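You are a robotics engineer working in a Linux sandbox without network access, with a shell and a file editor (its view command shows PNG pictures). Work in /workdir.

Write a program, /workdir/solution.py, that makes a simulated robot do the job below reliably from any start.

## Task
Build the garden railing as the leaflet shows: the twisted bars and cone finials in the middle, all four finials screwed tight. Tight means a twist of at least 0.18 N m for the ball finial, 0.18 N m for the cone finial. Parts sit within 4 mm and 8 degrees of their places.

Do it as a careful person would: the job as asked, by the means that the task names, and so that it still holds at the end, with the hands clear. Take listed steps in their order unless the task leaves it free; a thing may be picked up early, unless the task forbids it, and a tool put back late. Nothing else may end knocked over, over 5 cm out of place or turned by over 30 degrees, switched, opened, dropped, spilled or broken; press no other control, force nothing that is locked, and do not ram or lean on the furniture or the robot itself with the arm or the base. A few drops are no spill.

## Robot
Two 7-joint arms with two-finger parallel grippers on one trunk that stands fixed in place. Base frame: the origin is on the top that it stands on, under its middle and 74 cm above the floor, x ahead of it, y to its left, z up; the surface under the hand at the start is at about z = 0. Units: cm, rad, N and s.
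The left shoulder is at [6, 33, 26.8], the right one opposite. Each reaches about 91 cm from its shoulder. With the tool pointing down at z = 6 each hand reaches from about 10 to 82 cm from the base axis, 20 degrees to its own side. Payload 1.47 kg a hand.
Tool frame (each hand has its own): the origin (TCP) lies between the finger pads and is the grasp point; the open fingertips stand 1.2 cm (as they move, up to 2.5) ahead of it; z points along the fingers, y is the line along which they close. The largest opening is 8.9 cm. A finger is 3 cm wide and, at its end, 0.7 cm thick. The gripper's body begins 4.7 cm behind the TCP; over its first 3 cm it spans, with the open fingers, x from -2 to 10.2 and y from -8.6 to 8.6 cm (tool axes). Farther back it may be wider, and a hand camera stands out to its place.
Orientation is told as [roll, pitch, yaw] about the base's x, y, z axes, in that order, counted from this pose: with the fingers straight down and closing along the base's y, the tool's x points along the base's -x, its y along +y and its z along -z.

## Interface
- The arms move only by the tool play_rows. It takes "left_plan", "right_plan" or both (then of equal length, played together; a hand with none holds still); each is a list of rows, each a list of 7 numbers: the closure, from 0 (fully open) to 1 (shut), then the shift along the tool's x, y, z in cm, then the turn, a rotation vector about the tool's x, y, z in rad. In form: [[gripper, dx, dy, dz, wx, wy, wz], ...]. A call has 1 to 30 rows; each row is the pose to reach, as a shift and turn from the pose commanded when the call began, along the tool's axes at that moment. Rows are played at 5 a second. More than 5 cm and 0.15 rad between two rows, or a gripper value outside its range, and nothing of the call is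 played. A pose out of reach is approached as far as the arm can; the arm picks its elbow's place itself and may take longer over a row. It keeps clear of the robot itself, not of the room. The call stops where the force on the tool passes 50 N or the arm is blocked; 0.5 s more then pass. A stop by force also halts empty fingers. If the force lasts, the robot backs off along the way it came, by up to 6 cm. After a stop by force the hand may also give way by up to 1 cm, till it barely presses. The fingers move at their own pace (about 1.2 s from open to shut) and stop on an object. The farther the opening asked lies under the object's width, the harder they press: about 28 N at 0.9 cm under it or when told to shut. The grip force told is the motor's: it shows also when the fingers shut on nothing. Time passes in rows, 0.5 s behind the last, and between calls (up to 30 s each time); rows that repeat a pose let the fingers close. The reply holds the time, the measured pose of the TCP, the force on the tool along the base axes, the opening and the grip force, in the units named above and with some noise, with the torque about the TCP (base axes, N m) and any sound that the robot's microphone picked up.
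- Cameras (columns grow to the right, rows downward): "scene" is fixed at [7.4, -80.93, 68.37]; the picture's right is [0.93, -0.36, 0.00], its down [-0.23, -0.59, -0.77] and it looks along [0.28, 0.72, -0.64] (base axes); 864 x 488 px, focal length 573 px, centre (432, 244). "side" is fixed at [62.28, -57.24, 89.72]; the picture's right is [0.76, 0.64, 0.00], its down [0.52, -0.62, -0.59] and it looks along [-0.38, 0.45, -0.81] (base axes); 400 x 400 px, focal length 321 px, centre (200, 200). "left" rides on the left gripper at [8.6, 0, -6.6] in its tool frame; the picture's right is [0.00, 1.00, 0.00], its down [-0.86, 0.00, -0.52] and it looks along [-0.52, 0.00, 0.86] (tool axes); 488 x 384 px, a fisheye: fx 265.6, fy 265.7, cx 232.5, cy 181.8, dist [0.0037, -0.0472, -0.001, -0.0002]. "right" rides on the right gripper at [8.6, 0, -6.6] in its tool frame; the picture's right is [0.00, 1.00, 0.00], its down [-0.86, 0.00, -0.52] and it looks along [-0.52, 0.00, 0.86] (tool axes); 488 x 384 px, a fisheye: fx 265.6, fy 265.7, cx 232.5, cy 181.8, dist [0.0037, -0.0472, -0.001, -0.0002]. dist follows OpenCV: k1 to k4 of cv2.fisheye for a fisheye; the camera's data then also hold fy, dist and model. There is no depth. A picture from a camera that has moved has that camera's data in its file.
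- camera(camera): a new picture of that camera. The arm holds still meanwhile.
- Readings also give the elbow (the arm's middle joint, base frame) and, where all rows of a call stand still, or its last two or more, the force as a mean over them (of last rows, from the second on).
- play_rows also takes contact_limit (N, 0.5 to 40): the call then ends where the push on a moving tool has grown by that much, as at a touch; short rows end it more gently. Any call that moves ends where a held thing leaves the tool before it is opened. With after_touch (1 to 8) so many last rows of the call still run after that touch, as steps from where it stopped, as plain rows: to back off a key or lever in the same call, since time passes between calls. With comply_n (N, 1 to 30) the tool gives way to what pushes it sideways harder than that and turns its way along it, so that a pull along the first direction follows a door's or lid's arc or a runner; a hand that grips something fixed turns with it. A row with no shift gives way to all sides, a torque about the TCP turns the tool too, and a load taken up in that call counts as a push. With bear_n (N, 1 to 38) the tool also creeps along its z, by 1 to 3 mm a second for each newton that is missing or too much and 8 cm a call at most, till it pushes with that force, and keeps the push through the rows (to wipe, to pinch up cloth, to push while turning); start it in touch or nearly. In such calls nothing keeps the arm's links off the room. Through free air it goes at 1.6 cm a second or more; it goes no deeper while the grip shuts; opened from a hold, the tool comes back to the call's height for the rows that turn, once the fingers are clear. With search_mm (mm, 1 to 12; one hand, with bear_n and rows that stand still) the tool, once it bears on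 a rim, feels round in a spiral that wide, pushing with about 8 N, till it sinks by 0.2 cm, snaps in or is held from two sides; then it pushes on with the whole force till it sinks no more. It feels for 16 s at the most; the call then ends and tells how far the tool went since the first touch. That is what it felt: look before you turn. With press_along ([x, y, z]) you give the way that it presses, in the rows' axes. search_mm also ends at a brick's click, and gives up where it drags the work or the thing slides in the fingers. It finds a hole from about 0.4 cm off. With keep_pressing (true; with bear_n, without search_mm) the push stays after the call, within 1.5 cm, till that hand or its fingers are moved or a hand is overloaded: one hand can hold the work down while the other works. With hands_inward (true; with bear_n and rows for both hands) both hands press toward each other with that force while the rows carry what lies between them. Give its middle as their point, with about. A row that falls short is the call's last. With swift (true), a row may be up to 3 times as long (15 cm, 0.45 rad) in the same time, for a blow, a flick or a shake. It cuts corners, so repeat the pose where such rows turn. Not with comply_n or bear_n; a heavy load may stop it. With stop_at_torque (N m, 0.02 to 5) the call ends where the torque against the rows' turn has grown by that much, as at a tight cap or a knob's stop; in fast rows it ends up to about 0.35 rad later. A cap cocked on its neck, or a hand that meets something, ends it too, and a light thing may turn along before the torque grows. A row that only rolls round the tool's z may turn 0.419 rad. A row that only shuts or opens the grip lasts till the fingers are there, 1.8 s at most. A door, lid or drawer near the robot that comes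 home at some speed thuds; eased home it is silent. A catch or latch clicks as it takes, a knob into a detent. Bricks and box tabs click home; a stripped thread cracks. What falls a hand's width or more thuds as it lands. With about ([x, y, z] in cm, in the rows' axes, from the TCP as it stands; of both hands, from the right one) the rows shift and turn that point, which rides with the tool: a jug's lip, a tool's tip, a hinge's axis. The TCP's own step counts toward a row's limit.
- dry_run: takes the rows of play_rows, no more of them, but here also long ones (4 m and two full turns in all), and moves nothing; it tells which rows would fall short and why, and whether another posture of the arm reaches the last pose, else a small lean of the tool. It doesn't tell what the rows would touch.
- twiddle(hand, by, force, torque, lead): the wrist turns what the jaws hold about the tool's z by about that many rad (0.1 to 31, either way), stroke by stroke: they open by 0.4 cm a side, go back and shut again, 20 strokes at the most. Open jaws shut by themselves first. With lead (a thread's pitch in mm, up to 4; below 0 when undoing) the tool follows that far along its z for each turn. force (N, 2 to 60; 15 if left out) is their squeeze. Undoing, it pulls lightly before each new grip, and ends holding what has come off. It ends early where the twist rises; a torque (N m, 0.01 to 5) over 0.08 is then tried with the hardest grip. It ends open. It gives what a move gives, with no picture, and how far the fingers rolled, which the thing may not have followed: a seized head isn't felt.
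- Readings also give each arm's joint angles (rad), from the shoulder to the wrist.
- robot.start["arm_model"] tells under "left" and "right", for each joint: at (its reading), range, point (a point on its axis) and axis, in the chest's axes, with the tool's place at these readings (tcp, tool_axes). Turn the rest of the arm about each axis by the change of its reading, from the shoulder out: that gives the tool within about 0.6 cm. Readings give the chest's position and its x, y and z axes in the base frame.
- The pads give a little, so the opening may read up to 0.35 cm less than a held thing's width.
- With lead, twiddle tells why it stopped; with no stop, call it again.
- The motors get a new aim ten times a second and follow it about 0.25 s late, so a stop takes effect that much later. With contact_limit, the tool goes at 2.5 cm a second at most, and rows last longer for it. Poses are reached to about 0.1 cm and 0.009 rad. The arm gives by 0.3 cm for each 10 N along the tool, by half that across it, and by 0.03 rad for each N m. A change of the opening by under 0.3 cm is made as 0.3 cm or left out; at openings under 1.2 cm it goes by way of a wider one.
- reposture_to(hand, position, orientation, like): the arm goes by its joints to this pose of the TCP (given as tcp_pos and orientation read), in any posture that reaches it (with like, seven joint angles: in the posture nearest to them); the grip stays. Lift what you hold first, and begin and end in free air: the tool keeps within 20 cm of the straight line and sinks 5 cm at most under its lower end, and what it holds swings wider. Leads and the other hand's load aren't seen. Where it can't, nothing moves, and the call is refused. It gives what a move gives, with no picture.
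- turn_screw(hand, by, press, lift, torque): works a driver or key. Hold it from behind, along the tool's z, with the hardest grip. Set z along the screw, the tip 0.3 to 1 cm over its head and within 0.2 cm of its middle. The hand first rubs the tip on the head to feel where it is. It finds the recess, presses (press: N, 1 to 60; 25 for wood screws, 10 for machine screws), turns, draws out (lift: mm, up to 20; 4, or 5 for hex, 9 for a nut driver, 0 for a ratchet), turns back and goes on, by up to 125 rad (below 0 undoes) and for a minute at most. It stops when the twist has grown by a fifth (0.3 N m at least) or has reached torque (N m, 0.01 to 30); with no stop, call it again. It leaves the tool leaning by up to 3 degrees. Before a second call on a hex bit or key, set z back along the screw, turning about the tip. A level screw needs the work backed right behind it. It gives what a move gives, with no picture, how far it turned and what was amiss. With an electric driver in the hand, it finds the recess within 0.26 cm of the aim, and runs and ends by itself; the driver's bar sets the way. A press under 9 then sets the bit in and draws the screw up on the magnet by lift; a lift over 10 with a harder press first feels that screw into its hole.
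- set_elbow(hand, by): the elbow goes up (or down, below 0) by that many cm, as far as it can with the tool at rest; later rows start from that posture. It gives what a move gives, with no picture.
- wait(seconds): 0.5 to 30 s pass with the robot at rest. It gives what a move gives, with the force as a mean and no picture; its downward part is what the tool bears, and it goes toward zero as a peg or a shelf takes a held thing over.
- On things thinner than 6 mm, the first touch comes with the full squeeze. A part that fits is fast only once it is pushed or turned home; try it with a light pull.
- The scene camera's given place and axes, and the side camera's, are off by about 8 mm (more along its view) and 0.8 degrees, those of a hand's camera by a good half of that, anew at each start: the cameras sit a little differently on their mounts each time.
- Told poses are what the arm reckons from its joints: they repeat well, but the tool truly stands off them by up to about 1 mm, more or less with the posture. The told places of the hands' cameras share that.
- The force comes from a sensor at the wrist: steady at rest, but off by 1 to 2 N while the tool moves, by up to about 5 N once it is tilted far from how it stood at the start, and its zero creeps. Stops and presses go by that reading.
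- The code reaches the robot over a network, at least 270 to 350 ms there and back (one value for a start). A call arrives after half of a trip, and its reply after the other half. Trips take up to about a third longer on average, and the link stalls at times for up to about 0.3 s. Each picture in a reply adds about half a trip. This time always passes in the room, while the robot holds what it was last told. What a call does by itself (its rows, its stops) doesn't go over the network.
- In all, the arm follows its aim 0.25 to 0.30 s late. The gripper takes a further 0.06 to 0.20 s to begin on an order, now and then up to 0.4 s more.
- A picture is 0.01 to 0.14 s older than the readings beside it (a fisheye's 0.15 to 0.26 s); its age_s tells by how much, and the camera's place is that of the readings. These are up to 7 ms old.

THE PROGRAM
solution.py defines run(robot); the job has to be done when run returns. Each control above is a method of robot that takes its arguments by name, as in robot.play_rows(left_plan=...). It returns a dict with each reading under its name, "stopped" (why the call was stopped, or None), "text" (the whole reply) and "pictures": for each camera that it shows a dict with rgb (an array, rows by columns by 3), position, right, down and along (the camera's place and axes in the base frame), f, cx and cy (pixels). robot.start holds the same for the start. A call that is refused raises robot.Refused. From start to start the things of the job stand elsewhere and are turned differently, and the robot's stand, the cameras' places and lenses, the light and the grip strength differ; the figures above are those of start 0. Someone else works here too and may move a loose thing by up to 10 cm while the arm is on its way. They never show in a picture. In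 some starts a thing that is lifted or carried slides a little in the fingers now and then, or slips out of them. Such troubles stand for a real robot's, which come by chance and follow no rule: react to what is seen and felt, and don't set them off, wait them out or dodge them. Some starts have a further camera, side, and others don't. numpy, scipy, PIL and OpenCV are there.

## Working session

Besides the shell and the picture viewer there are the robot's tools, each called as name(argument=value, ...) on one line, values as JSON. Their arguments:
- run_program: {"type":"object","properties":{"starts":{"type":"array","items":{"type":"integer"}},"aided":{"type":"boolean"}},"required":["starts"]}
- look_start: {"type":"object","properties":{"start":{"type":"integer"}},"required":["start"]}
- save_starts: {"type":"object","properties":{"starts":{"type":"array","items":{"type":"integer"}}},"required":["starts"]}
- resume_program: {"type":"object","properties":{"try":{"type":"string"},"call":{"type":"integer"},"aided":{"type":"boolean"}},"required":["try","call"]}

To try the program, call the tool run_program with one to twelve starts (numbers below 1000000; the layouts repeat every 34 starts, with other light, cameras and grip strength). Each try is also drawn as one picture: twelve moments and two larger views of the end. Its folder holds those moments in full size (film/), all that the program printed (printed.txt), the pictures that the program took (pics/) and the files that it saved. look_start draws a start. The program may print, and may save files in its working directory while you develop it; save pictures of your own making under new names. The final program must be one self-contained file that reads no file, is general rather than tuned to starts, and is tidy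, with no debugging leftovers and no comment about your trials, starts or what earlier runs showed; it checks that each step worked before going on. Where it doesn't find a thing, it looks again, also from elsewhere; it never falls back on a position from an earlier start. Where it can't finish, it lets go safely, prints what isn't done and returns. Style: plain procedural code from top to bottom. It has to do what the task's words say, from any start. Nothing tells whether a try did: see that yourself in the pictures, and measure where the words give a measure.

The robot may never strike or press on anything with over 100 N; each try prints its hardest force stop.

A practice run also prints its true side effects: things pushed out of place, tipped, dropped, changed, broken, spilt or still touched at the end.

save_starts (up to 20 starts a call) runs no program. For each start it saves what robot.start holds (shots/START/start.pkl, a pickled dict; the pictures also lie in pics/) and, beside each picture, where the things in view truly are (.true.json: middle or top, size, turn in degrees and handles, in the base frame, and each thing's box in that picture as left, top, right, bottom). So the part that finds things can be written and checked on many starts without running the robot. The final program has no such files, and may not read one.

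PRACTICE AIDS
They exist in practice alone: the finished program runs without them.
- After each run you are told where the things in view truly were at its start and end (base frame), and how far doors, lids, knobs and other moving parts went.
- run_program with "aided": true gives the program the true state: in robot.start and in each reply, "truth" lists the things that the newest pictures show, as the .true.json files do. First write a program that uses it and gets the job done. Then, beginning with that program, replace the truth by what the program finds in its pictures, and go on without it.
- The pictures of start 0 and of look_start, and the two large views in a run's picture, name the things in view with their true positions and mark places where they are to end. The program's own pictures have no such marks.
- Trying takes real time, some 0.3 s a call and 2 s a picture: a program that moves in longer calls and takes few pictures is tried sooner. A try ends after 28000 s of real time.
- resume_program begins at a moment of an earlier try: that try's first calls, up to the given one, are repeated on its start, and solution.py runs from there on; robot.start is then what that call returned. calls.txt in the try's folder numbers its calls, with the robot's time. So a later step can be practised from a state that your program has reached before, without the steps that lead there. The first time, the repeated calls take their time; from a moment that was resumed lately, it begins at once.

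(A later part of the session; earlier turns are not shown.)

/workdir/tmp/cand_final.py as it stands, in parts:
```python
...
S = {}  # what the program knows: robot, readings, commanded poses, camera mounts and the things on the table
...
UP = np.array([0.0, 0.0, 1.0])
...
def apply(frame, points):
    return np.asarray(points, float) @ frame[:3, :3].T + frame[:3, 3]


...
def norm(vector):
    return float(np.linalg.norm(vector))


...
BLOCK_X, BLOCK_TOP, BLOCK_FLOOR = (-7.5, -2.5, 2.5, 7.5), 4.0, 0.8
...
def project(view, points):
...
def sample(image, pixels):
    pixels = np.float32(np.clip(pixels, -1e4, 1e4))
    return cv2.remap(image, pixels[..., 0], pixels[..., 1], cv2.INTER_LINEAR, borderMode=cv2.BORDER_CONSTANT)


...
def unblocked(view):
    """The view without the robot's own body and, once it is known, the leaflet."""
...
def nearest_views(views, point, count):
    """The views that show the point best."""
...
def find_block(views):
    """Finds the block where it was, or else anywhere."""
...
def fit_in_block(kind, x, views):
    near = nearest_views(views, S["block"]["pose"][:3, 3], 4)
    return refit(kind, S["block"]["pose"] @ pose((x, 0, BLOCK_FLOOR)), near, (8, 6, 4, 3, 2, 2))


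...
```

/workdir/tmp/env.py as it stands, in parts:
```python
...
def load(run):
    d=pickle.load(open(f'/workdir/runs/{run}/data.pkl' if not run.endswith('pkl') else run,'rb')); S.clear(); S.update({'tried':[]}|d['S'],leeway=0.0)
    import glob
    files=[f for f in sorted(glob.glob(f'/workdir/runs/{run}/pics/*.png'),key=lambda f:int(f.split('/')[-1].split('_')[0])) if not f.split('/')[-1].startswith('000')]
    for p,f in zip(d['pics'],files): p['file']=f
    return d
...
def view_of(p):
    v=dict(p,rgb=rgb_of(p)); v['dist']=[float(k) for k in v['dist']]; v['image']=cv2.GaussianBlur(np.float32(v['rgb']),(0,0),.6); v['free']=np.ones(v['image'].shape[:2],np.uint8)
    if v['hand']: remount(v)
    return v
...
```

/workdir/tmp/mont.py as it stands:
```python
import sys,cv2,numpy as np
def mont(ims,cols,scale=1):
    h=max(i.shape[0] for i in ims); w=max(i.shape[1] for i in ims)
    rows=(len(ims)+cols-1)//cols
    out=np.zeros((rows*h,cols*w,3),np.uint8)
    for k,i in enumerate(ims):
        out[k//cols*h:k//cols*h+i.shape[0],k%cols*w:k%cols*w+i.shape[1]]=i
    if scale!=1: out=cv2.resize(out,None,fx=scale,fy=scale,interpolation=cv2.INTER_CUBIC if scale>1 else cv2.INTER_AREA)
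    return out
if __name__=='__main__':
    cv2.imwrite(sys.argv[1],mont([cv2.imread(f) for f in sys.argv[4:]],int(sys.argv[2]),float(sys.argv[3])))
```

View /workdir/tmp/a.png

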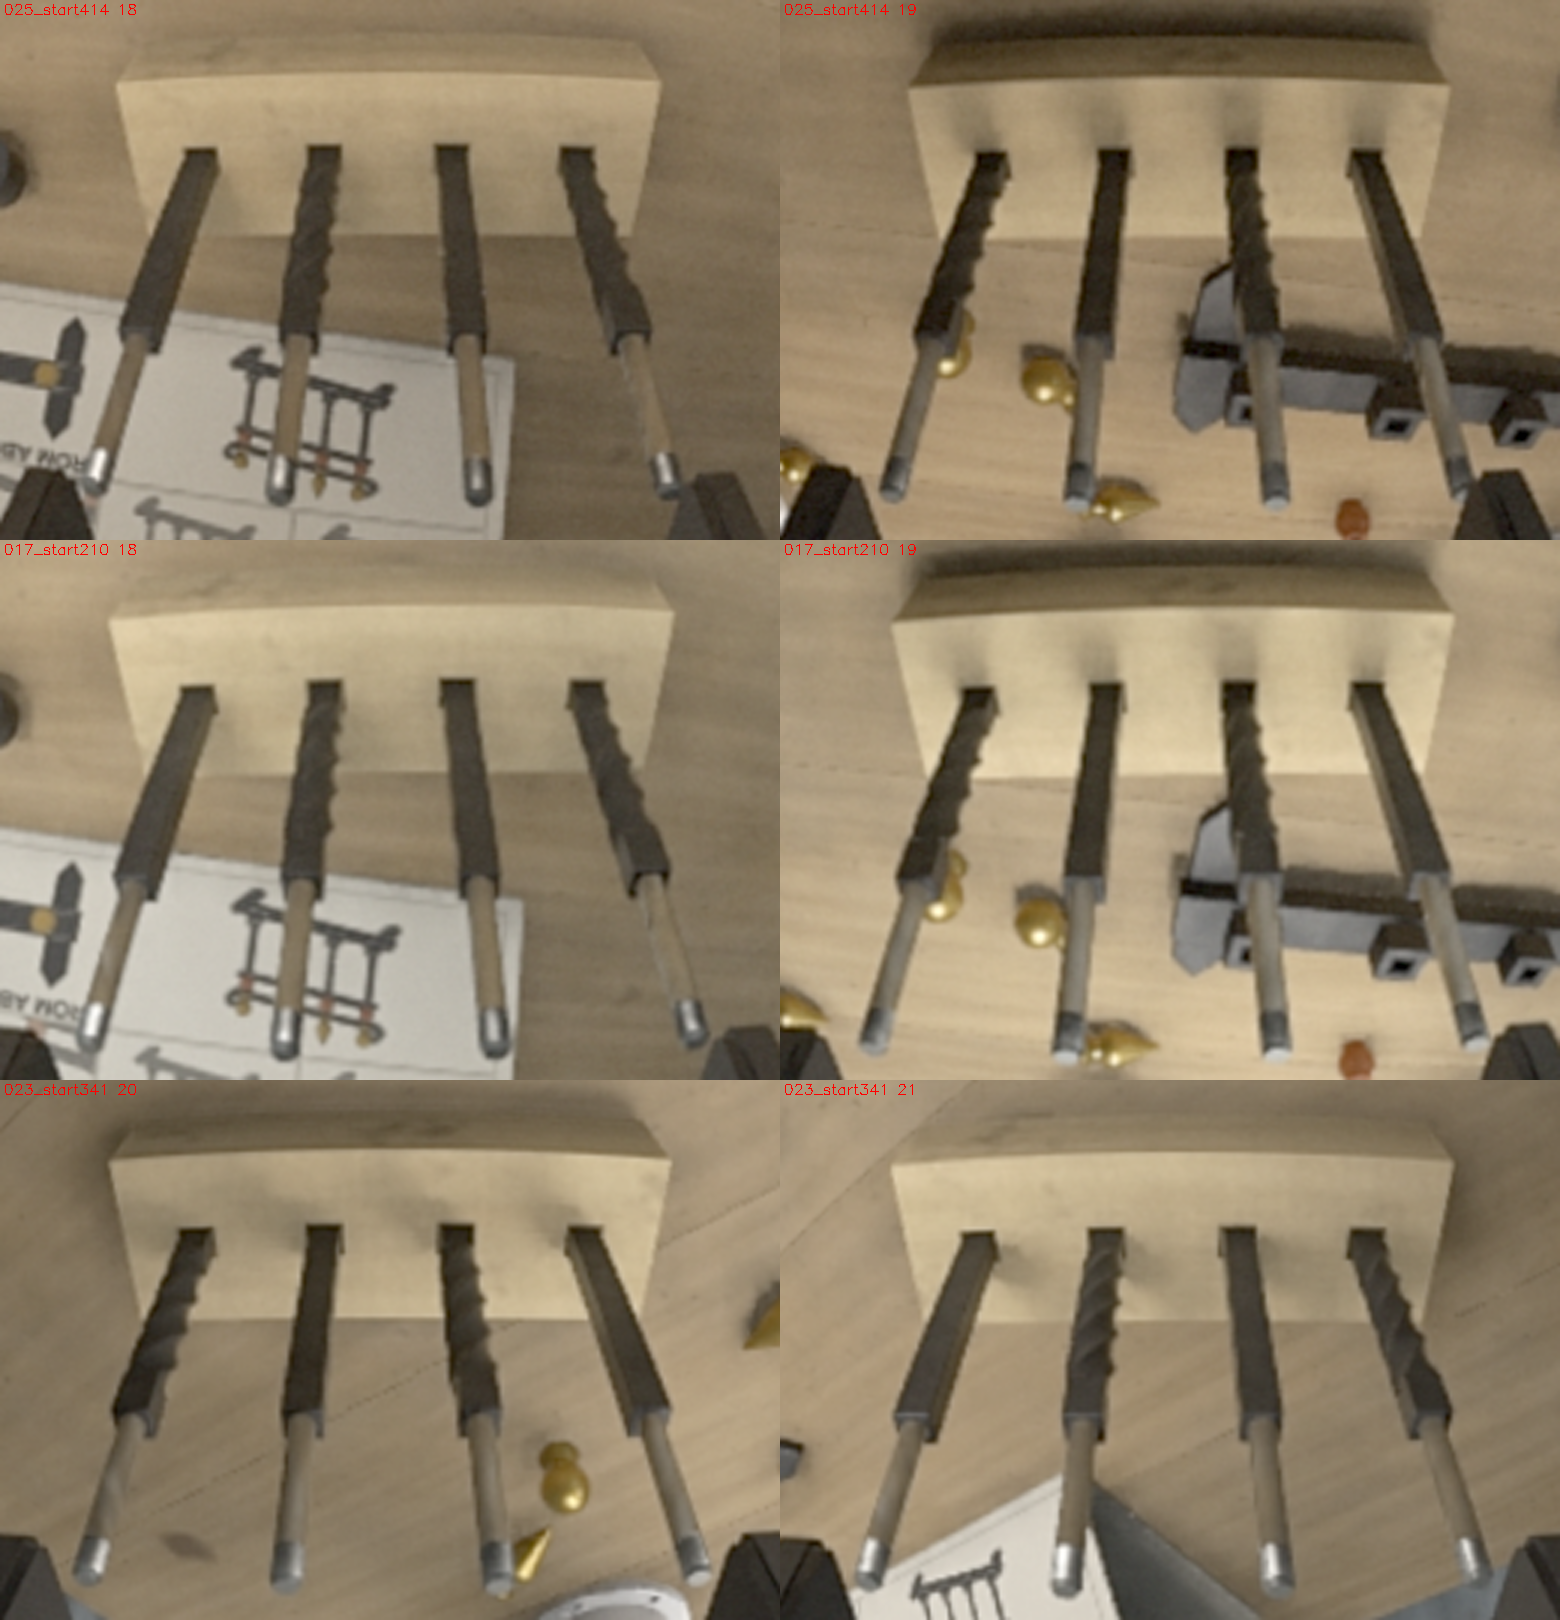

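```bash
cd /workdir; cat > tmp/u2.py <<'EOF'
exec(open('/workdir/tmp/env.py').read())
import glob,os
out=[]
for f in sorted(glob.glob('runs/0*/data.pkl')):
    run=f.split('/')[1]
    if run[:3]<'016': continue
    try: d=load(run)
    except Exception as e: print(run,e); continue
    P=[(i,p) for i,p in enumerate(d['pics']) if i<45 and p['label'] in('over','cal','block')]
    last=max([i for i,p in P if p['label']=='block'],default=None)
    if last is None: continue
    views=[view_of(p) for i,p in P if i<=last]
    for v in views: v.pop('rgb'); 
    T=[t for t in d['start'].get('truth',[]) or []]
    # block pose at the start: refit from the first views
    S['things']=[t for t in S['things'] if t['kind'] in('foot','leaflet')]
    S['block']={'kind':'block','pose':S['block']['pose'],'bars':S['block']['bars']}
    find_block([unblocked(v) for v in views])
    near=nearest_views(views,S['block']['pose'][:3,3],4)
    rows=[]
    for x in BLOCK_X:
        a,qa=fit_in_block('twisted',x,views); b,qb=fit_in_block('plain',x,views)
        rows.append((a,qa,b,qb))
    out.append(dict(run=run,rows=rows,block=S['block']['pose'],bars=S['block']['bars'],views=[{k:(np.uint8(np.round(v[k])) if k=='image' else v[k]) for k in v if k not in('tints','truth')} for v in near]))
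    print(run,[round(r[1]-r[3],2) for r in rows],[v['label'] for v in near],flush=True)
pickle.dump(out,open('tmp/bars.pkl','wb'))
EOF
timeout 560 python3 tmp/u2.py | tail -100
```

```text
016_start170 [-0.31, 0.16, -0.08, 0.1] ['block', 'block', 'cal', 'cal']
016_start175 [0.1, 0.03, -0.02, -0.07] ['block', 'block', 'cal', 'cal']
016_start176 [0.01, -0.05, -0.04, -0.19] ['cal', 'cal', 'cal', 'block']
016_start180 [0.09, -0.09, 0.06, -0.35] ['block', 'block', 'cal', 'cal']
016_start187 [-0.17, 0.2, -0.19, 0.3] ['block', 'block', 'cal', 'cal']
016_start192 [0.16, -0.04, 0.13, -0.29] ['block', 'block', 'cal', 'cal']
016_start195 [0.22, -0.03, 0.09, -0.2] ['block', 'block', 'cal', 'cal']
016_start201 [-0.01, -0.06, 0.12, -0.23] ['cal', 'block', 'block', 'cal']
017_start204 [-0.34, 0.07, -0.1, 0.2] ['block', 'block', 'cal', 'cal']
017_start205 [-0.46, 0.14, 0.01, 0.01] ['block', 'block', 'cal', 'cal']
017_start206 [-0.19, 0.06, -0.1, 0.23] ['cal', 'block', 'block', 'cal']
017_start207 [-0.16, 0.07, -0.23, 0.19] ['block', 'block', 'cal', 'cal']
017_start208 [0.17, -0.01, 0.1, -0.4] ['cal', 'block', 'block', 'cal']
017_start209 [0.12, -0.15, 0.09, -0.23] ['block', 'block', 'cal', 'cal']
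017_start210 [0.15, -0.0, -0.02, -0.2] ['cal', 'cal', 'cal', 'block']
017_start211 [-0.22, 0.1, -0.1, 0.12] ['block', 'block', 'over', 'over']
017_start212 [0.08, -0.04, 0.05, -0.35] ['block', 'block', 'cal', 'cal']
017_start215 [0.2, -0.15, 0.14, -0.17] ['cal', 'cal', 'cal', 'block']
018_start216 [0.1, -0.04, 0.09, -0.34] ['block', 'block', 'cal', 'cal']
018_start217 [-0.3, 0.12, -0.03, 0.21] ['cal', 'block', 'block', 'cal']
018_start218 [0.17, -0.26, 0.21, -0.38] ['cal', 'cal', 'cal', 'cal']
018_start219 [-0.17, 0.1, -0.24, 0.24] ['block', 'block', 'cal', 'cal']
018_start220 [-0.22, 0.1, -0.29, 0.12] ['block', 'block', 'cal', 'cal']
018_start221 [-0.27, 0.07, -0.11, 0.18] ['block', 'block', 'cal', 'cal']
018_start222 [-0.14, 0.07, -0.06, 0.13] ['cal', 'block', 'block', 'cal']
018_start223 [-0.26, 0.17, -0.07, 0.15] ['block', 'block', 'cal', 'cal']
018_start224 [0.16, -0.03, 0.02, -0.34] ['block', 'block', 'cal', 'cal']
018_start225 [-0.3, 0.11, -0.24, 0.13] ['cal', 'block', 'block', 'cal']
019_start1043 [-0.3, 0.13, -0.2, 0.15] ['cal', 'cal', 'block', 'block']
019_start1044 [0.13, -0.22, 0.02, -0.11] ['cal', 'cal', 'cal', 'cal']
019_start239 [-0.4, 0.14, -0.0, 0.12] ['block', 'block', 'cal', 'cal']
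019_start240 [-0.26, 0.02, -0.11, 0.14] ['cal', 'block', 'block', 'cal']
019_start241 [-0.14, 0.12, -0.11, 0.19] ['block', 'block', 'cal', 'cal']
019_start242 [0.09, -0.01, 0.07, -0.35] ['cal', 'block', 'block', 'cal']
019_start245 [-0.3, 0.02, -0.04, 0.03] ['block', 'block', 'over', 'over']
019_start246 [-0.43, 0.11, -0.04, 0.14] ['block', 'block', 'cal', 'cal']
019_start247 [-0.26, 0.33, -0.28, 0.2] ['cal', 'cal', 'cal', 'cal']
019_start249 [0.06, -0.09, 0.06, -0.31] ['cal', 'cal', 'cal', 'block']
020_start260 [0.12, -0.05, 0.12, -0.36] ['block', 'block', 'cal', 'cal']
020_start261 [-0.19, 0.14, -0.18, 0.18] ['cal', 'block', 'block', 'cal']
020_start263 [0.15, -0.2, 0.14, -0.24] ['block', 'block', 'cal', 'cal']
020_start264 [0.2, -0.09, 0.08, -0.17] ['block', 'block', 'cal', 'cal']
020_start265 [0.11, -0.07, 0.04, -0.29] ['block', 'block', 'cal', 'over']
020_start266 [0.12, -0.11, 0.08, -0.41] ['block', 'block', 'cal', 'cal']
020_start267 [-0.0, 0.08, -0.09, 0.18] ['block', 'block', 'cal', 'cal']
020_start268 [-0.35, 0.17, -0.13, 0.16] ['block', 'block', 'cal', 'cal']
020_start269 [0.14, -0.1, 0.06, -0.47] ['cal', 'block', 'block', 'cal']
021_start277 [0.17, -0.11, 0.06, -0.24] ['block', 'block', 'cal', 'cal']
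021_start282 [0.2, -0.06, 0.1, -0.06] ['block', 'block', 'cal', 'cal']
021_start284 [0.1, -0.06, 0.05, -0.3] ['block', 'block', 'cal', 'cal']
021_start285 [-0.46, 0.06, -0.11, 0.06] ['cal', 'block', 'block', 'cal']
021_start286 [0.23, -0.36, 0.31, -0.34] ['cal', 'cal', 'cal', 'cal']
021_start293 [-0.16, 0.1, -0.1, 0.18] ['cal', 'block', 'block', 'cal']
021_start296 [0.18, -0.2, 0.02, -0.09] ['cal', 'cal', 'cal', 'cal']
021_start303 [0.1, -0.07, 0.1, -0.42] ['cal', 'block', 'block', 'cal']
021_start304 [0.2, -0.23, 0.19, -0.15] ['block', 'block', 'cal', 'cal']
021_start305 [0.25, -0.14, 0.18, -0.15] ['cal', 'cal', 'cal', 'cal']
022_start306 [-0.21, 0.11, -0.13, 0.2] ['block', 'block', 'cal', 'cal']
022_start309 [-0.2, 0.1, -0.24, 0.17] ['block', 'block', 'cal', 'cal']
022_start312 [0.08, 0.02, 0.05, -0.16] ['cal', 'cal', 'block', 'cal']
022_start316 [0.1, -0.05, 0.11, -0.38] ['block', 'block', 'cal', 'cal']
022_start321 [-0.25, 0.17, -0.2, 0.19] ['block', 'block', 'cal', 'cal']
022_start322 [-0.21, 0.13, -0.23, 0.18] ['block', 'block', 'cal', 'cal']
022_start323 [-0.3, 0.1, -0.18, 0.11] ['block', 'block', 'cal', 'cal']
022_start324 [-0.23, 0.15, -0.0, 0.2] ['cal', 'block', 'block', 'cal']
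022_start325 [-0.4, 0.06, -0.15, 0.13] ['block', 'block', 'cal', 'cal']
022_start326 [0.16, -0.09, 0.06, -0.35] ['block', 'block', 'cal', 'cal']
023_start341 [-0.49, 0.09, 0.03, 0.07] ['block', 'block', 'cal', 'cal']
023_start342 [-0.26, 0.06, -0.1, 0.19] ['cal', 'block', 'block', 'cal']
023_start344 [0.27, -0.01, 0.07, -0.34] ['cal', 'block', 'block', 'cal']
023_start347 [-0.22, 0.01, -0.2, 0.06] ['block', 'block', 'over', 'over']
023_start348 [0.11, -0.09, 0.06, -0.39] ['block', 'block', 'cal', 'cal']
023_start349 [-0.41, 0.17, -0.33, 0.16] ['cal', 'cal', 'cal', 'cal']
023_start351 [0.1, -0.13, 0.13, -0.21] ['cal', 'cal', 'cal', 'block']
023_start355 [-0.05, 0.11, -0.18, 0.3] ['block', 'block', 'cal', 'cal']
023_start356 [-0.23, 0.12, -0.27, 0.09] ['block', 'block', 'cal', 'cal']
023_start358 [-0.24, 0.14, -0.1, 0.12] ['cal', 'block', 'block', 'cal']
025_start410 [-0.26, 0.03, -0.13, 0.09] ['cal', 'block', 'block', 'cal']
025_start411 [-0.16, 0.13, -0.15, 0.23] ['block', 'block', 'cal', 'cal']
025_start412 [0.11, 0.01, 0.06, -0.44] ['cal', 'block', 'block', 'cal']
025_start413 [0.13, -0.1, 0.04, -0.25] ['block', 'block', 'cal', 'cal']
025_start414 [0.06, -0.04, -0.05, -0.16] ['cal', 'cal', 'cal', 'block']
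025_start415 [-0.21, 0.02, -0.11, 0.06] ['block', 'block', 'over', 'over']
025_start416 [0.16, -0.07, 0.07, -0.44] ['cal', 'block', 'block', 'cal']
025_start417 [-0.38, 0.16, -0.43, 0.11] ['cal', 'cal', 'cal', 'cal']
025_start418 [0.13, -0.13, 0.08, -0.41] ['block', 'block', 'cal', 'cal']
025_start419 [0.17, -0.1, 0.23, -0.21] ['cal', 'cal', 'cal', 'block']
```

```bash
cd /workdir; sed -n 318,490p dev/p4_find.py
```

```text
    found, anyhow = [], bool(perched(spot[None])[0])
    for kind in kinds:
        for tilt in POSTURES[kind] + (0.6, 2.3)[:anyhow * (1 + (kind in FINIALS))]:
            frames = [flat_pose(*spot, yaw) @ pose(axes=turn((0, tilt, 0))) @ pose((0, 0, -MIDDLES[kind]))
                      for yaw in spins(16 if tilt else 1)]
            frames = [raised(grounded(kind, frame), max(spot[2] - 1.45, 0)) for frame in frames]
            frames.sort(key=lambda frame: -likeness(views, kind, frame))
            for frame in frames[:1] + [frame for frame in frames if frame[:2, 2] @ frames[0][:2, 2] < -0.15][:1]:
                if spot[2] < 2 and tilt in POSTURES[kind]:
                    found.append(judged(kind, frame, views))
                if anyhow:
                    found.append(judged(kind, frame, views, anyhow=True))
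    debug("identify", spot, [(kind[0] + str(round(lean(frame), 1)), round(float(score), 2)) for score, kind, frame in sorted(found, key=lambda e: -e[0])[:4]])
    return found


def long_fits(kinds, middle, along, views):
    """Fits of the bars or rails in all ways in which they might lie or stand along a line."""
    along = along * np.copysign(1, along[2])
    flat, reaches = flat_pose(*middle, heading(along)), (6, 4, 3, 2)
    sloped = flat @ pose(axes=turn((0, -np.arcsin(along[2]), 0)))
    if kinds[0] in RAILS:
        poses = [(kind, pose(axes=turn((roll, 0, 0))) @ pose((0, 0, -0.4)), abs(roll) != 0.7)
                 for kind in kinds for roll in (0, 0.7, -0.7, 1.57, -1.57, 3.14)[:4 if kind == "straight" else 6]]
    else:
        poses = [(kinds[-1], pose(axes=turn((0, end * np.pi / 2, 0))) @ flat_pose(0, 0, -reach, spin), True)
                 for end in (1, -1)[:1 + (along[2] < 0.8)] for reach in (6, 8)
                 for spin in (0, 0.8)[:1 + (along[2] > 0.8)]]
    found = [judged(kind, sloped @ own, views, reaches, True) for kind, own, _ in poses]
    if along[2] < 0.15 and middle[2] < 3.5:
        found += [judged(kind, raised(grounded(kind, flat @ own), height), views, reaches)
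                  for kind, own, stable in poses if stable for height in (0, REST_TOP)[:1 + (own[2, 2] > 0.9)]]
    return found


def line_of(kind, frame):
    """The middle and the direction of a rail, or of a bar's dark body."""
    return (middle_of(kind, frame), frame[:3, 0]) if kind in RAILS else (apply(frame, UP * BAR_BODY / 2), frame[:3, 2])


def identify_long(kinds, line, views, found=()):
    """How each of the bars or rails might lie or stand near the line. Returns entries as above, with those given."""
    found, rails = list(found), kinds[0] in RAILS
    for _ in range(1 if found else 2):
        found += long_fits(kinds, *line, views)
        for kind in kinds:
            frame = best_of(found, kind if rails else None)[2]
            along = line_of(kind, frame)[1]
            settled = on_face(frame) if rails else abs(along[2]) < 0.02
            shift = max(np.arange(-5, 5.1, 0.5), key=lambda shift: overlap(views, kind, shifted(frame, along * shift)))
            found += [judged(kind, shifted(frame, along * by), views, anyhow=not settled) for by in {0, shift}]
        line = line_of(*best_of(found)[1:])
    debug("identify", *line, [(kind[:2] + str(round(lean(frame), 1)), round(float(score), 2)) for score, kind, frame in sorted(found, key=lambda e: -e[0])[:6]])
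    return found


def blobs(chart, tint):
    """Places in space where the charts show a round part of this tint, the clearest first."""
    found = []
    for height in (1.3, *PERCHES):
        allowed = on_table(CELLS, 1) & (height < 2 or perched(np.dstack([CELLS, np.full(CELLS.shape[:2], height)])))
        values = chart(tint, height) * np.minimum(chart("seen", height) + 0.3, 1)
        values = cv2.GaussianBlur(values, (0, 0), 1.2) * allowed
        while values.max() > 0.2 and len(found) < 60:
            spot, strength = CELLS[np.unravel_index(values.argmax(), values.shape)], values.max()
            for _ in range(3):
                weight = np.maximum(values - 0.4 * strength, 0) * (np.linalg.norm(CELLS - spot, axis=2) < 2.6)
                spot = (CELLS * weight[..., None]).sum((0, 1)) / weight.sum()
            found.append((strength - 0.04 * (height > 2), np.r_[spot, height]))
            values[np.linalg.norm(CELLS - spot, axis=2) < 3.0] = 0
    return [spot for _, spot in sorted(found, key=lambda entry: -entry[0])]


def iron_volume(views):
    """How much each cell of the space over the table looks like iron; cells that are not seen get a middling value."""
    chart = charter(views)
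    seen = np.stack([chart("seen", height) for height in LEVELS], -1)
    return (np.stack([chart("iron", height) for height in LEVELS], -1) * seen + 0.2) / (seen + 0.7)


def probe(volume, points):
    """The mean of a volume over each row of points."""
    cells = (points - (*CORNER, LEVELS[0])) / (CELL, CELL, 1)
    return map_coordinates(volume, cells.T, order=1, mode="nearest").mean(0)


def unlikeliness(points):
    """How far rows of points on long parts are from resting: sunk into things, off the table, or touching nothing."""
    room, low = box_distance(solid_boxes(of_kind("rest")), points), points[..., 2].min(-1)
    afloat = np.maximum(np.minimum(room.min(-1) - 1.2, low - 1.8), 0)
    return 0.5 * ((room < 0) | ~on_table(points, 2)).mean(-1) + 0.12 * afloat


def clearest_line(views, length, flank):
    """The (middle, direction) of the line in space that shows iron best, with none beside it; None if there is none."""
    volume = iron_volume(views) - 0.6 * S["clutter"]
    cells = np.argwhere((volume > 0.45) & (volume - cv2.blur(volume, (11, 11)) > 0.2))
    seeds = (*CORNER, LEVELS[0]) + (CELL, CELL, 1) * cells
    seeds = seeds[box_distance(fixtures(of_kind("rest")), seeds) > 0]
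    if len(seeds) < 5:
        return None
    ends = seeds[S["dice"].integers(len(seeds), size=(400000, 2))]
    ends = ends[abs(np.linalg.norm(ends[:, 0] - ends[:, 1], axis=1) - 0.6 * length) < 0.4 * length][:8000]
    best = None
    for blur in (2, 2, 1, 1, 0.5, 0.5, 0.3, 0.2) if len(ends) else ():
        middles, ways = ends.mean(1), ends[:, 1] - ends[:, 0]
        ways /= np.linalg.norm(ways, axis=1)[:, None]
        points = middles[:, None] + ways[:, None] * np.linspace(-length / 2, length / 2, 16)[:, None]
        across = np.cross(ways, (0.01, 0, 1))
        across *= flank / np.linalg.norm(across, axis=1)[:, None]
        on, *beside = [probe(volume, points + side * across[:, None]) for side in (0, 1, -1)]
        sunk = np.maximum(0.4 - points[..., 2].min(1), 0)
        scores = on - np.maximum(*beside) - sunk - 0.15 * abs(ways[:, 2]) - unlikeliness(points)
        order = np.argsort(-scores)[:40]
        best = (middles[order[0]], ways[order[0]]) if scores[order[0]] > 0.18 else None
        ends = np.repeat(points[order][:, [0, -1]], 50, 0)
        ends[1:] += S["dice"].normal(size=ends[1:].shape) * blur * S["dice"].random((len(ends) - 1, 1, 1))
    debug("line", round(scores.max(), 2) if len(ends) else None, best)
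    return best


def identify_again(kinds, thing, views, known):
    """How each of these like parts might lie or stand where one of them was found before."""
    kind, frame = thing["kind"], thing["pose"]
    views = views_for(kind, middle_of(kind, frame), views, known)
    if kind in PROFILES:
        return identify_round(kinds, np.r_[middle_of(kind, frame)[:2], lowest(kind, frame) + 1.3], views)
    found = [judged(each, frame, views, (8, 5, 3, 2, 2), anyhow) for each in kinds for anyhow in (False, True)]
    return identify_long(kinds, line_of(*best_of(found)[1:]), views, found)


def candidates(kinds, views, earlier):
    """Yields fits for one place after another: where parts were found earlier, then where the charts suggest one."""
    tint, finds = TINT_OF[kinds[0]], []
    for k, thing in enumerate(earlier):
        fits = identify_again(kinds, thing, views, besides() + sure(finds) + earlier[k + 1:])
        finds.append(as_find(fits))
        yield finds[-1]
    like = [thing for thing in besides() + sure(finds) if TINT_OF.get(thing["kind"], "iron") == tint]
    views_left = [without(view, drawn(like)) for view in views]
    for spot in blobs(charter(views_left), tint) if tint != "iron" else ():
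        if all(norm(spot - middle_of(find["kind"], find["pose"])) > 2.5 for find in finds):
            near = views_for(kinds[0], spot, views, besides() + sure(finds))
            finds.append(as_find(identify_round(kinds, spot, near)))
            yield finds[-1]
    while tint == "iron" and (line := clearest_line(views_left, *((26, 2.8) if kinds[0] in RAILS else (13, 2)))):
        finds.append(as_find(identify_long(kinds, line, views_for(kinds[0], line[0], views, besides() + sure(finds)))))
        views_left = [without(view, drawn(finds[-1:])) for view in views_left]
        yield finds[-1]


def doubted(kind, frame):
    """How often a part at this place has not shown as expected from close by."""
    return sum(norm(middle_of(kind, frame) - spot) < 1.0 for spot in S["doubts"])


def as_find(fits):
    score, kind, frame = best_of(fits)
    if kind not in PROFILES:
        middle, along = line_of(kind, frame)
        points = middle + along * np.linspace(*((-13, 13) if kind in RAILS else (-6.5, 12)), 16)[:, None]
        score -= unlikeliness(points) + 0.25 * probe(S["clutter"], points[:12])
    return {"score": score - 0.08 * doubted(kind, frame), "kind": kind, "pose": frame, "fits": fits}


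def sure(finds, least=0.5):
    return [find for find in finds if find["score"] > least]


def find_parts(kinds, views, earlier):
    """Adds what the views show of the missing parts of these like kinds, and returns these things."""
    slots, finds = [kind for kind in kinds for _ in range(missing(kind))], []
    earlier = [thing for thing in earlier if thing["kind"] in kinds]
```

```bash
cd /workdir; cat > tmp/u3.py <<'EOF'
exec(open('/workdir/tmp/env.py').read())
D=pickle.load(open('tmp/bars.pkl','rb'))
def ripple(views, frame, period=2.0, half=0.7, lo=4.2, hi=12.2):
    heights = np.arange(lo, hi+.01, 0.1)
    window = np.hanning(len(heights))
    wave = window * np.exp(2j * np.pi * heights / period)
    wave -= window * wave.sum()/window.sum()
    amounts = []
    for view in views:
        axis = apply(frame, heights[:, None] * UP)
        across = np.cross(frame[:3, 2], view["eye"][:3, 3] - axis.mean(0))
        pixels = project(view, axis[:, None] + np.linspace(-half, half, 11)[:, None] * across / norm(across))
        grey = np.log(sample(np.float32(view["image"]), pixels).mean(2) + 10)
        amounts.append(abs(wave @ grey).mean()/window.sum())
    return np.array(amounts)
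def truth(e):
    s=[r[1]-r[3] for r in e['rows']]
    return [0,2] if s[0]+s[2]>s[1]+s[3] else [1,3]
for period in (1.0,1.33,1.6,1.8,2,2.2,2.5):
  for half in (0.7,0.95):
    rat=[]
    for e in D:
        R=np.array([ripple(e['views'],r[0],period,half).mean() for r in e['rows']]); t=truth(e); p=[i for i in range(4) if i not in t]
        rat.append(R[t].min()/R[p].max())
    print(period,half,np.sort(rat)[:6].round(2),np.median(rat).round(2))
EOF
python3 tmp/u3.py
```

```text
1.0 0.7 [0.19 0.25 0.28 0.29 0.33 0.37] 0.82
1.0 0.95 [0.19 0.23 0.27 0.27 0.29 0.32] 0.77
1.33 0.7 [0.18 0.22 0.26 0.27 0.29 0.32] 0.71
1.33 0.95 [0.17 0.21 0.25 0.26 0.26 0.28] 0.66
1.6 0.7 [0.53 0.54 0.62 0.71 0.81 0.83] 1.76
1.6 0.95 [0.42 0.49 0.49 0.61 0.67 0.69] 1.39
1.8 0.7 [0.6  0.69 0.8  0.82 0.88 0.94] 1.96
1.8 0.95 [0.47 0.54 0.67 0.69 0.73 0.75] 1.54
2 0.7 [0.5  0.53 0.78 0.78 0.79 0.81] 1.69
2 0.95 [0.4  0.44 0.57 0.65 0.68 0.7 ] 1.36
2.2 0.7 [0.35 0.36 0.58 0.61 0.66 0.67] 1.27
2.2 0.95 [0.31 0.31 0.46 0.49 0.55 0.55] 1.11
2.5 0.7 [0.18 0.23 0.34 0.38 0.38 0.42] 0.85
2.5 0.95 [0.2  0.22 0.32 0.34 0.35 0.37] 0.74
```

```bash
cd /workdir; cat > tmp/u4.py <<'EOF'
exec(open('/workdir/tmp/env.py').read())
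D=pickle.load(open('tmp/bars.pkl','rb'))
rows=[]
for e in D:
    if e['run'] not in sys.argv[1:]: continue
    strips=[]
    for r in e['rows']:
        frame=r[0]
        for view in e['views']:
            heights=np.arange(2.5,14.5,.03)[::-1]
            axis = apply(frame, heights[:, None] * UP)
            across = np.cross(frame[:3, 2], view["eye"][:3, 3] - axis.mean(0))
            pixels = project(view, axis[:, None] + np.arange(-1.3, 1.3, .03)[:, None] * across / norm(across))
            s=sample(view['image'],pixels)[...,::-1]; s=np.uint8(255*(s/255.)**.55); s=s.copy()
            for z in range(3,15): s[int((14.5-z)/.03),:6]=(0,0,255)
            strips.append(s); strips.append(np.zeros((len(s),2,3),np.uint8))
        strips.append(np.full((len(s),12,3),255,np.uint8))
    rows.append(np.hstack(strips))
cv2.imwrite('tmp/a.png',np.vstack(rows))
EOF
python3 tmp/u4.py 025_start414 023_start341 025_start415 025_start417
```

```text
(no output)
```

View /workdir/tmp/a.png

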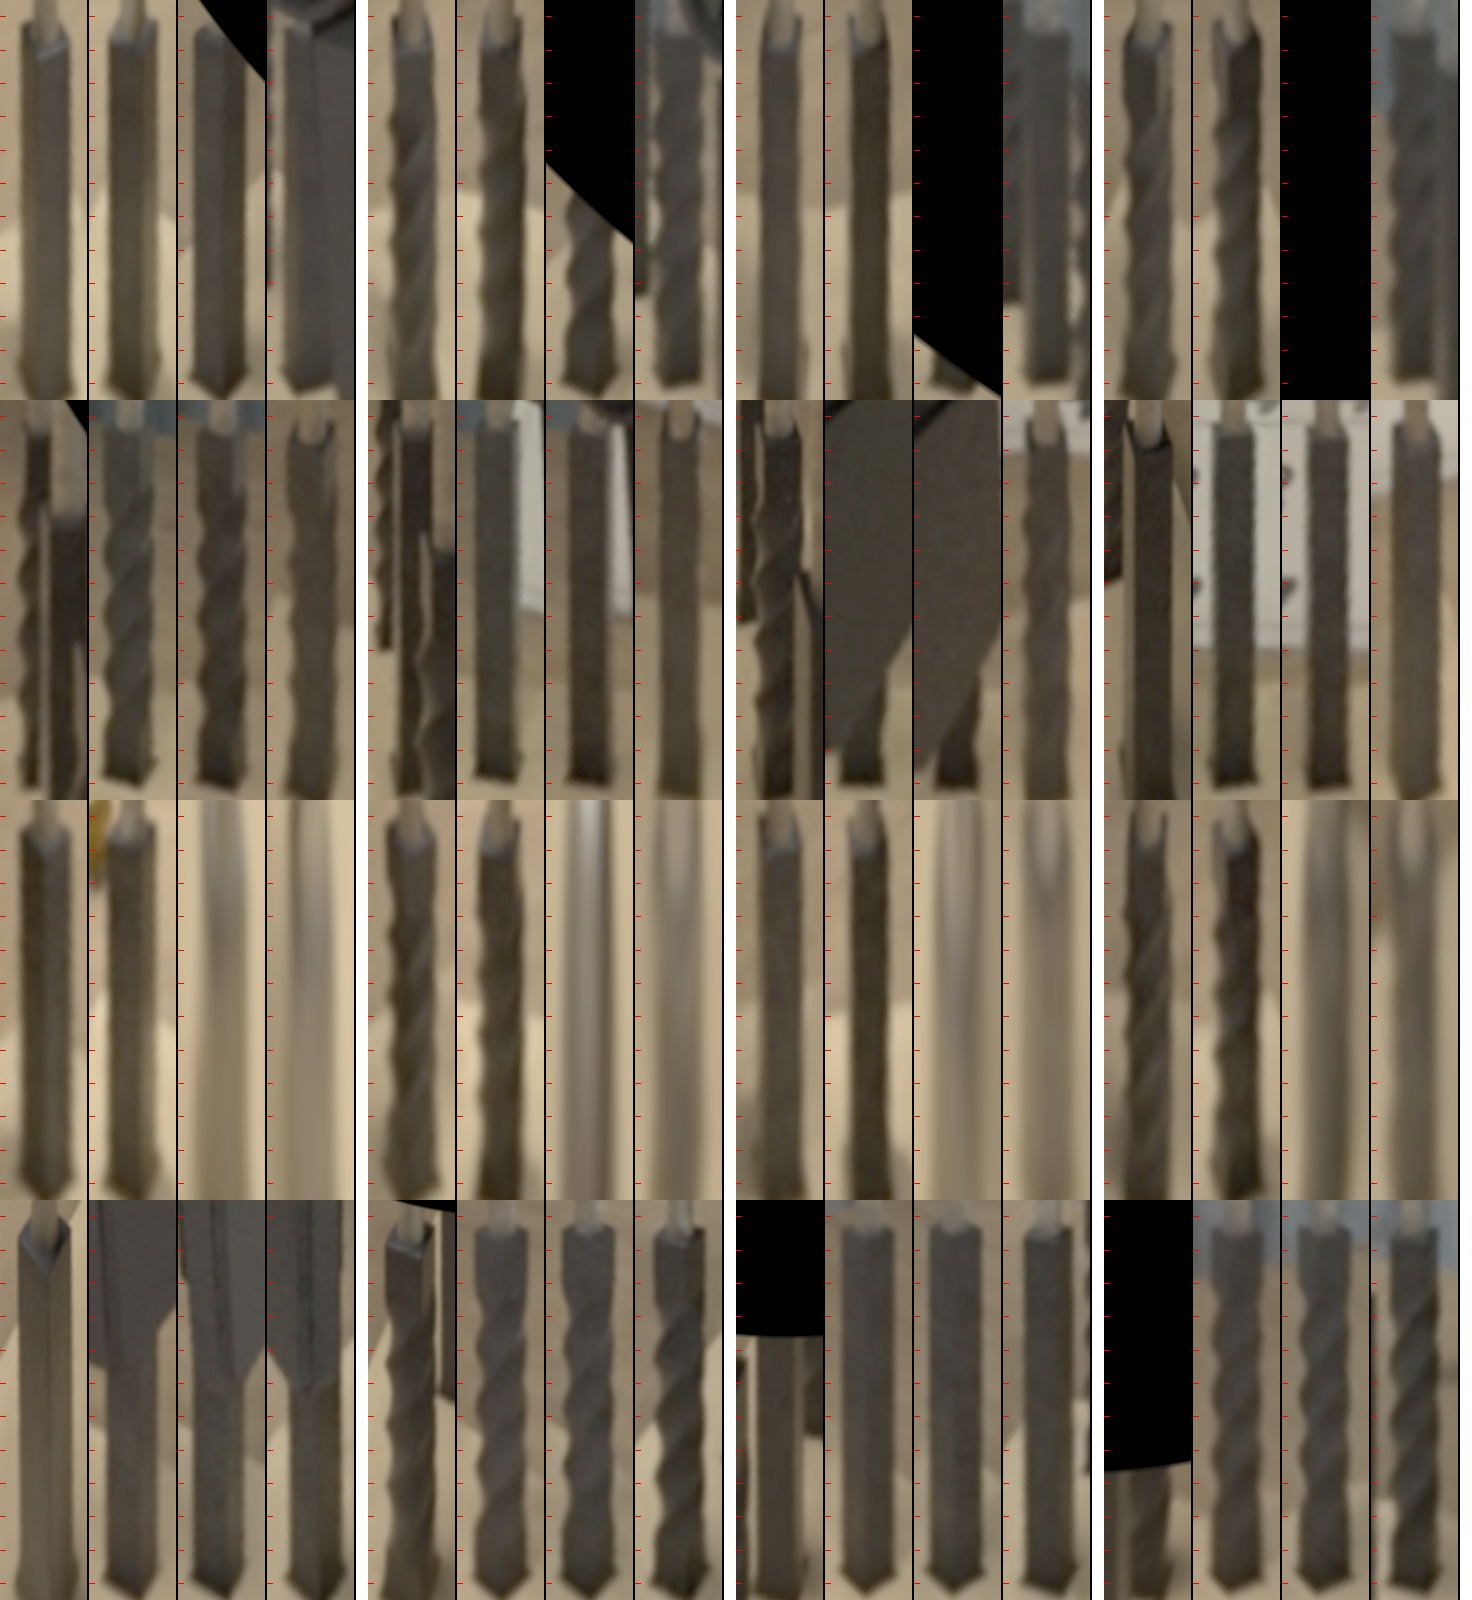

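```bash
cd /workdir; sed -i 's/^    near=nearest_views.*/    near=[v for v in views if v["label"]=="block"]/' tmp/u2.py; timeout 570 python3 tmp/u2.py | awk '{print $NF, NF}' | sort | uniq -c; python3 tmp/u3.py
```

```text
     87 'block'] 7
1.0 0.7 [0.94 0.99 1.01 1.02 1.03 1.04] 1.39
1.0 0.95 [0.64 0.83 0.86 0.91 0.91 0.91] 1.21
1.33 0.7 [0.67 0.77 0.77 0.78 0.78 0.83] 1.09
1.33 0.95 [0.66 0.75 0.76 0.76 0.78 0.8 ] 0.98
1.6 0.7 [1.92 1.96 2.   2.1  2.16 2.22] 3.04
1.6 0.95 [1.6  1.68 1.68 1.71 1.75 1.77] 2.25
1.8 0.7 [2.29 2.35 2.36 2.37 2.41 2.41] 3.44
1.8 0.95 [1.71 1.71 1.78 1.91 1.94 1.95] 2.49
2 0.7 [1.77 1.83 2.05 2.07 2.16 2.21] 3.01
2 0.95 [1.36 1.37 1.61 1.64 1.66 1.68] 2.16
2.2 0.7 [1.32 1.32 1.33 1.5  1.57 1.64] 2.17
2.2 0.95 [1.05 1.14 1.19 1.21 1.24 1.25] 1.68
2.5 0.7 [0.77 0.84 0.9  0.9  0.91 0.92] 1.3
2.5 0.95 [0.76 0.78 0.82 0.83 0.83 0.85] 1.13
```

```bash
cd /workdir; python3 - <<'EOF'
src=open('tmp/u3.py').read().split('for period in')[0]
exec(src)
for period,half,lo,hi in [(1.8,h,lo,hi) for h in (0.3,0.4,0.5,0.6,0.7) for lo,hi in ((4.2,12.2),(3.5,12),(3.5,11.5),(4,11))]+[(p,.5,3.5,12) for p in (1.7,1.75,1.85,1.9)]:
    rat=[];one=[];T=[];Pl=[]
    for e in D:
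        R=np.array([ripple(e['views'],r[0],period,half,lo,hi) for r in e['rows']]); t=truth(e); p=[i for i in range(4) if i not in t]
        rat.append(R.mean(1)[t].min()/R.mean(1)[p].max()); one+=list(R[t].min(0)/R[p].max(0)); T+=list(R.mean(1)[t]); Pl+=list(R.mean(1)[p])
    print(period,half,lo,hi,np.sort(rat)[:3].round(2),np.median(rat).round(2),'one view',np.sort(one)[:3].round(2),'abs',round(min(T),4),round(max(Pl),4))
EOF
```

```text
1.8 0.3 4.2 12.2 [1.32 1.45 1.52] 3.0 one view [0.53 0.65 0.8 ] abs 0.014 0.0206
1.8 0.3 3.5 12 [1.33 1.52 1.59] 3.14 one view [0.47 0.76 0.89] abs 0.0138 0.0206
1.8 0.3 3.5 11.5 [1.35 1.45 1.5 ] 3.25 one view [0.56 0.87 0.93] abs 0.014 0.0213
1.8 0.3 4 11 [1.32 1.33 1.48] 3.15 one view [0.7  0.83 0.9 ] abs 0.0143 0.0226
1.8 0.4 4.2 12.2 [1.52 1.68 1.78] 3.42 one view [0.62 0.79 1.06] abs 0.0205 0.0202
1.8 0.4 3.5 12 [1.55 1.69 1.75] 3.6 one view [0.57 0.87 1.09] abs 0.0198 0.0208
1.8 0.4 3.5 11.5 [1.51 1.64 1.67] 3.57 one view [0.6  0.93 1.08] abs 0.0192 0.022
1.8 0.4 4 11 [1.36 1.59 1.67] 3.4 one view [0.69 0.96 0.99] abs 0.0201 0.0238
1.8 0.5 4.2 12.2 [1.95 1.96 2.14] 3.64 one view [0.95 1.28 1.37] abs 0.026 0.0193
1.8 0.5 3.5 12 [1.9  1.96 2.12] 3.65 one view [0.9  1.38 1.44] abs 0.0229 0.0196
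1.8 0.5 3.5 11.5 [1.81 1.95 2.03] 3.52 one view [0.92 1.43 1.47] abs 0.0223 0.0212
1.8 0.5 4 11 [1.68 1.91 1.96] 3.31 one view [0.95 1.29 1.43] abs 0.0234 0.0231
1.8 0.6 4.2 12.2 [2.31 2.31 2.39] 3.67 one view [1.55 1.81 1.85] abs 0.0333 0.0216
1.8 0.6 3.5 12 [2.45 2.48 2.52] 3.8 one view [1.57 1.86 1.86] abs 0.0312 0.0205
1.8 0.6 3.5 11.5 [2.42 2.42 2.47] 3.71 one view [1.59 1.84 1.85] abs 0.0303 0.02
1.8 0.6 4 11 [2.21 2.24 2.26] 3.44 one view [1.58 1.78 1.78] abs 0.0316 0.0205
1.8 0.7 4.2 12.2 [2.29 2.35 2.36] 3.44 one view [1.69 1.71 1.9 ] abs 0.0341 0.0228
1.8 0.7 3.5 12 [2.38 2.46 2.53] 3.71 one view [1.69 2.05 2.05] abs 0.0343 0.0214
1.8 0.7 3.5 11.5 [2.26 2.35 2.55] 3.56 one view [1.63 2.03 2.09] abs 0.0344 0.021
1.8 0.7 4 11 [2.1  2.1  2.32] 3.29 one view [1.54 1.78 1.9 ] abs 0.0348 0.0226
1.7 0.5 3.5 12 [1.7  1.87 2.02] 3.41 one view [1.03 1.14 1.48] abs 0.0217 0.0197
1.75 0.5 3.5 12 [1.81 2.01 2.02] 3.58 one view [0.94 1.26 1.46] abs 0.022 0.0196
1.85 0.5 3.5 12 [1.9  1.94 2.2 ] 3.73 one view [0.87 1.43 1.49] abs 0.024 0.0198
1.9 0.5 3.5 12 [1.84 1.96 2.13] 3.64 one view [0.86 1.42 1.59] abs 0.0252 0.02
```

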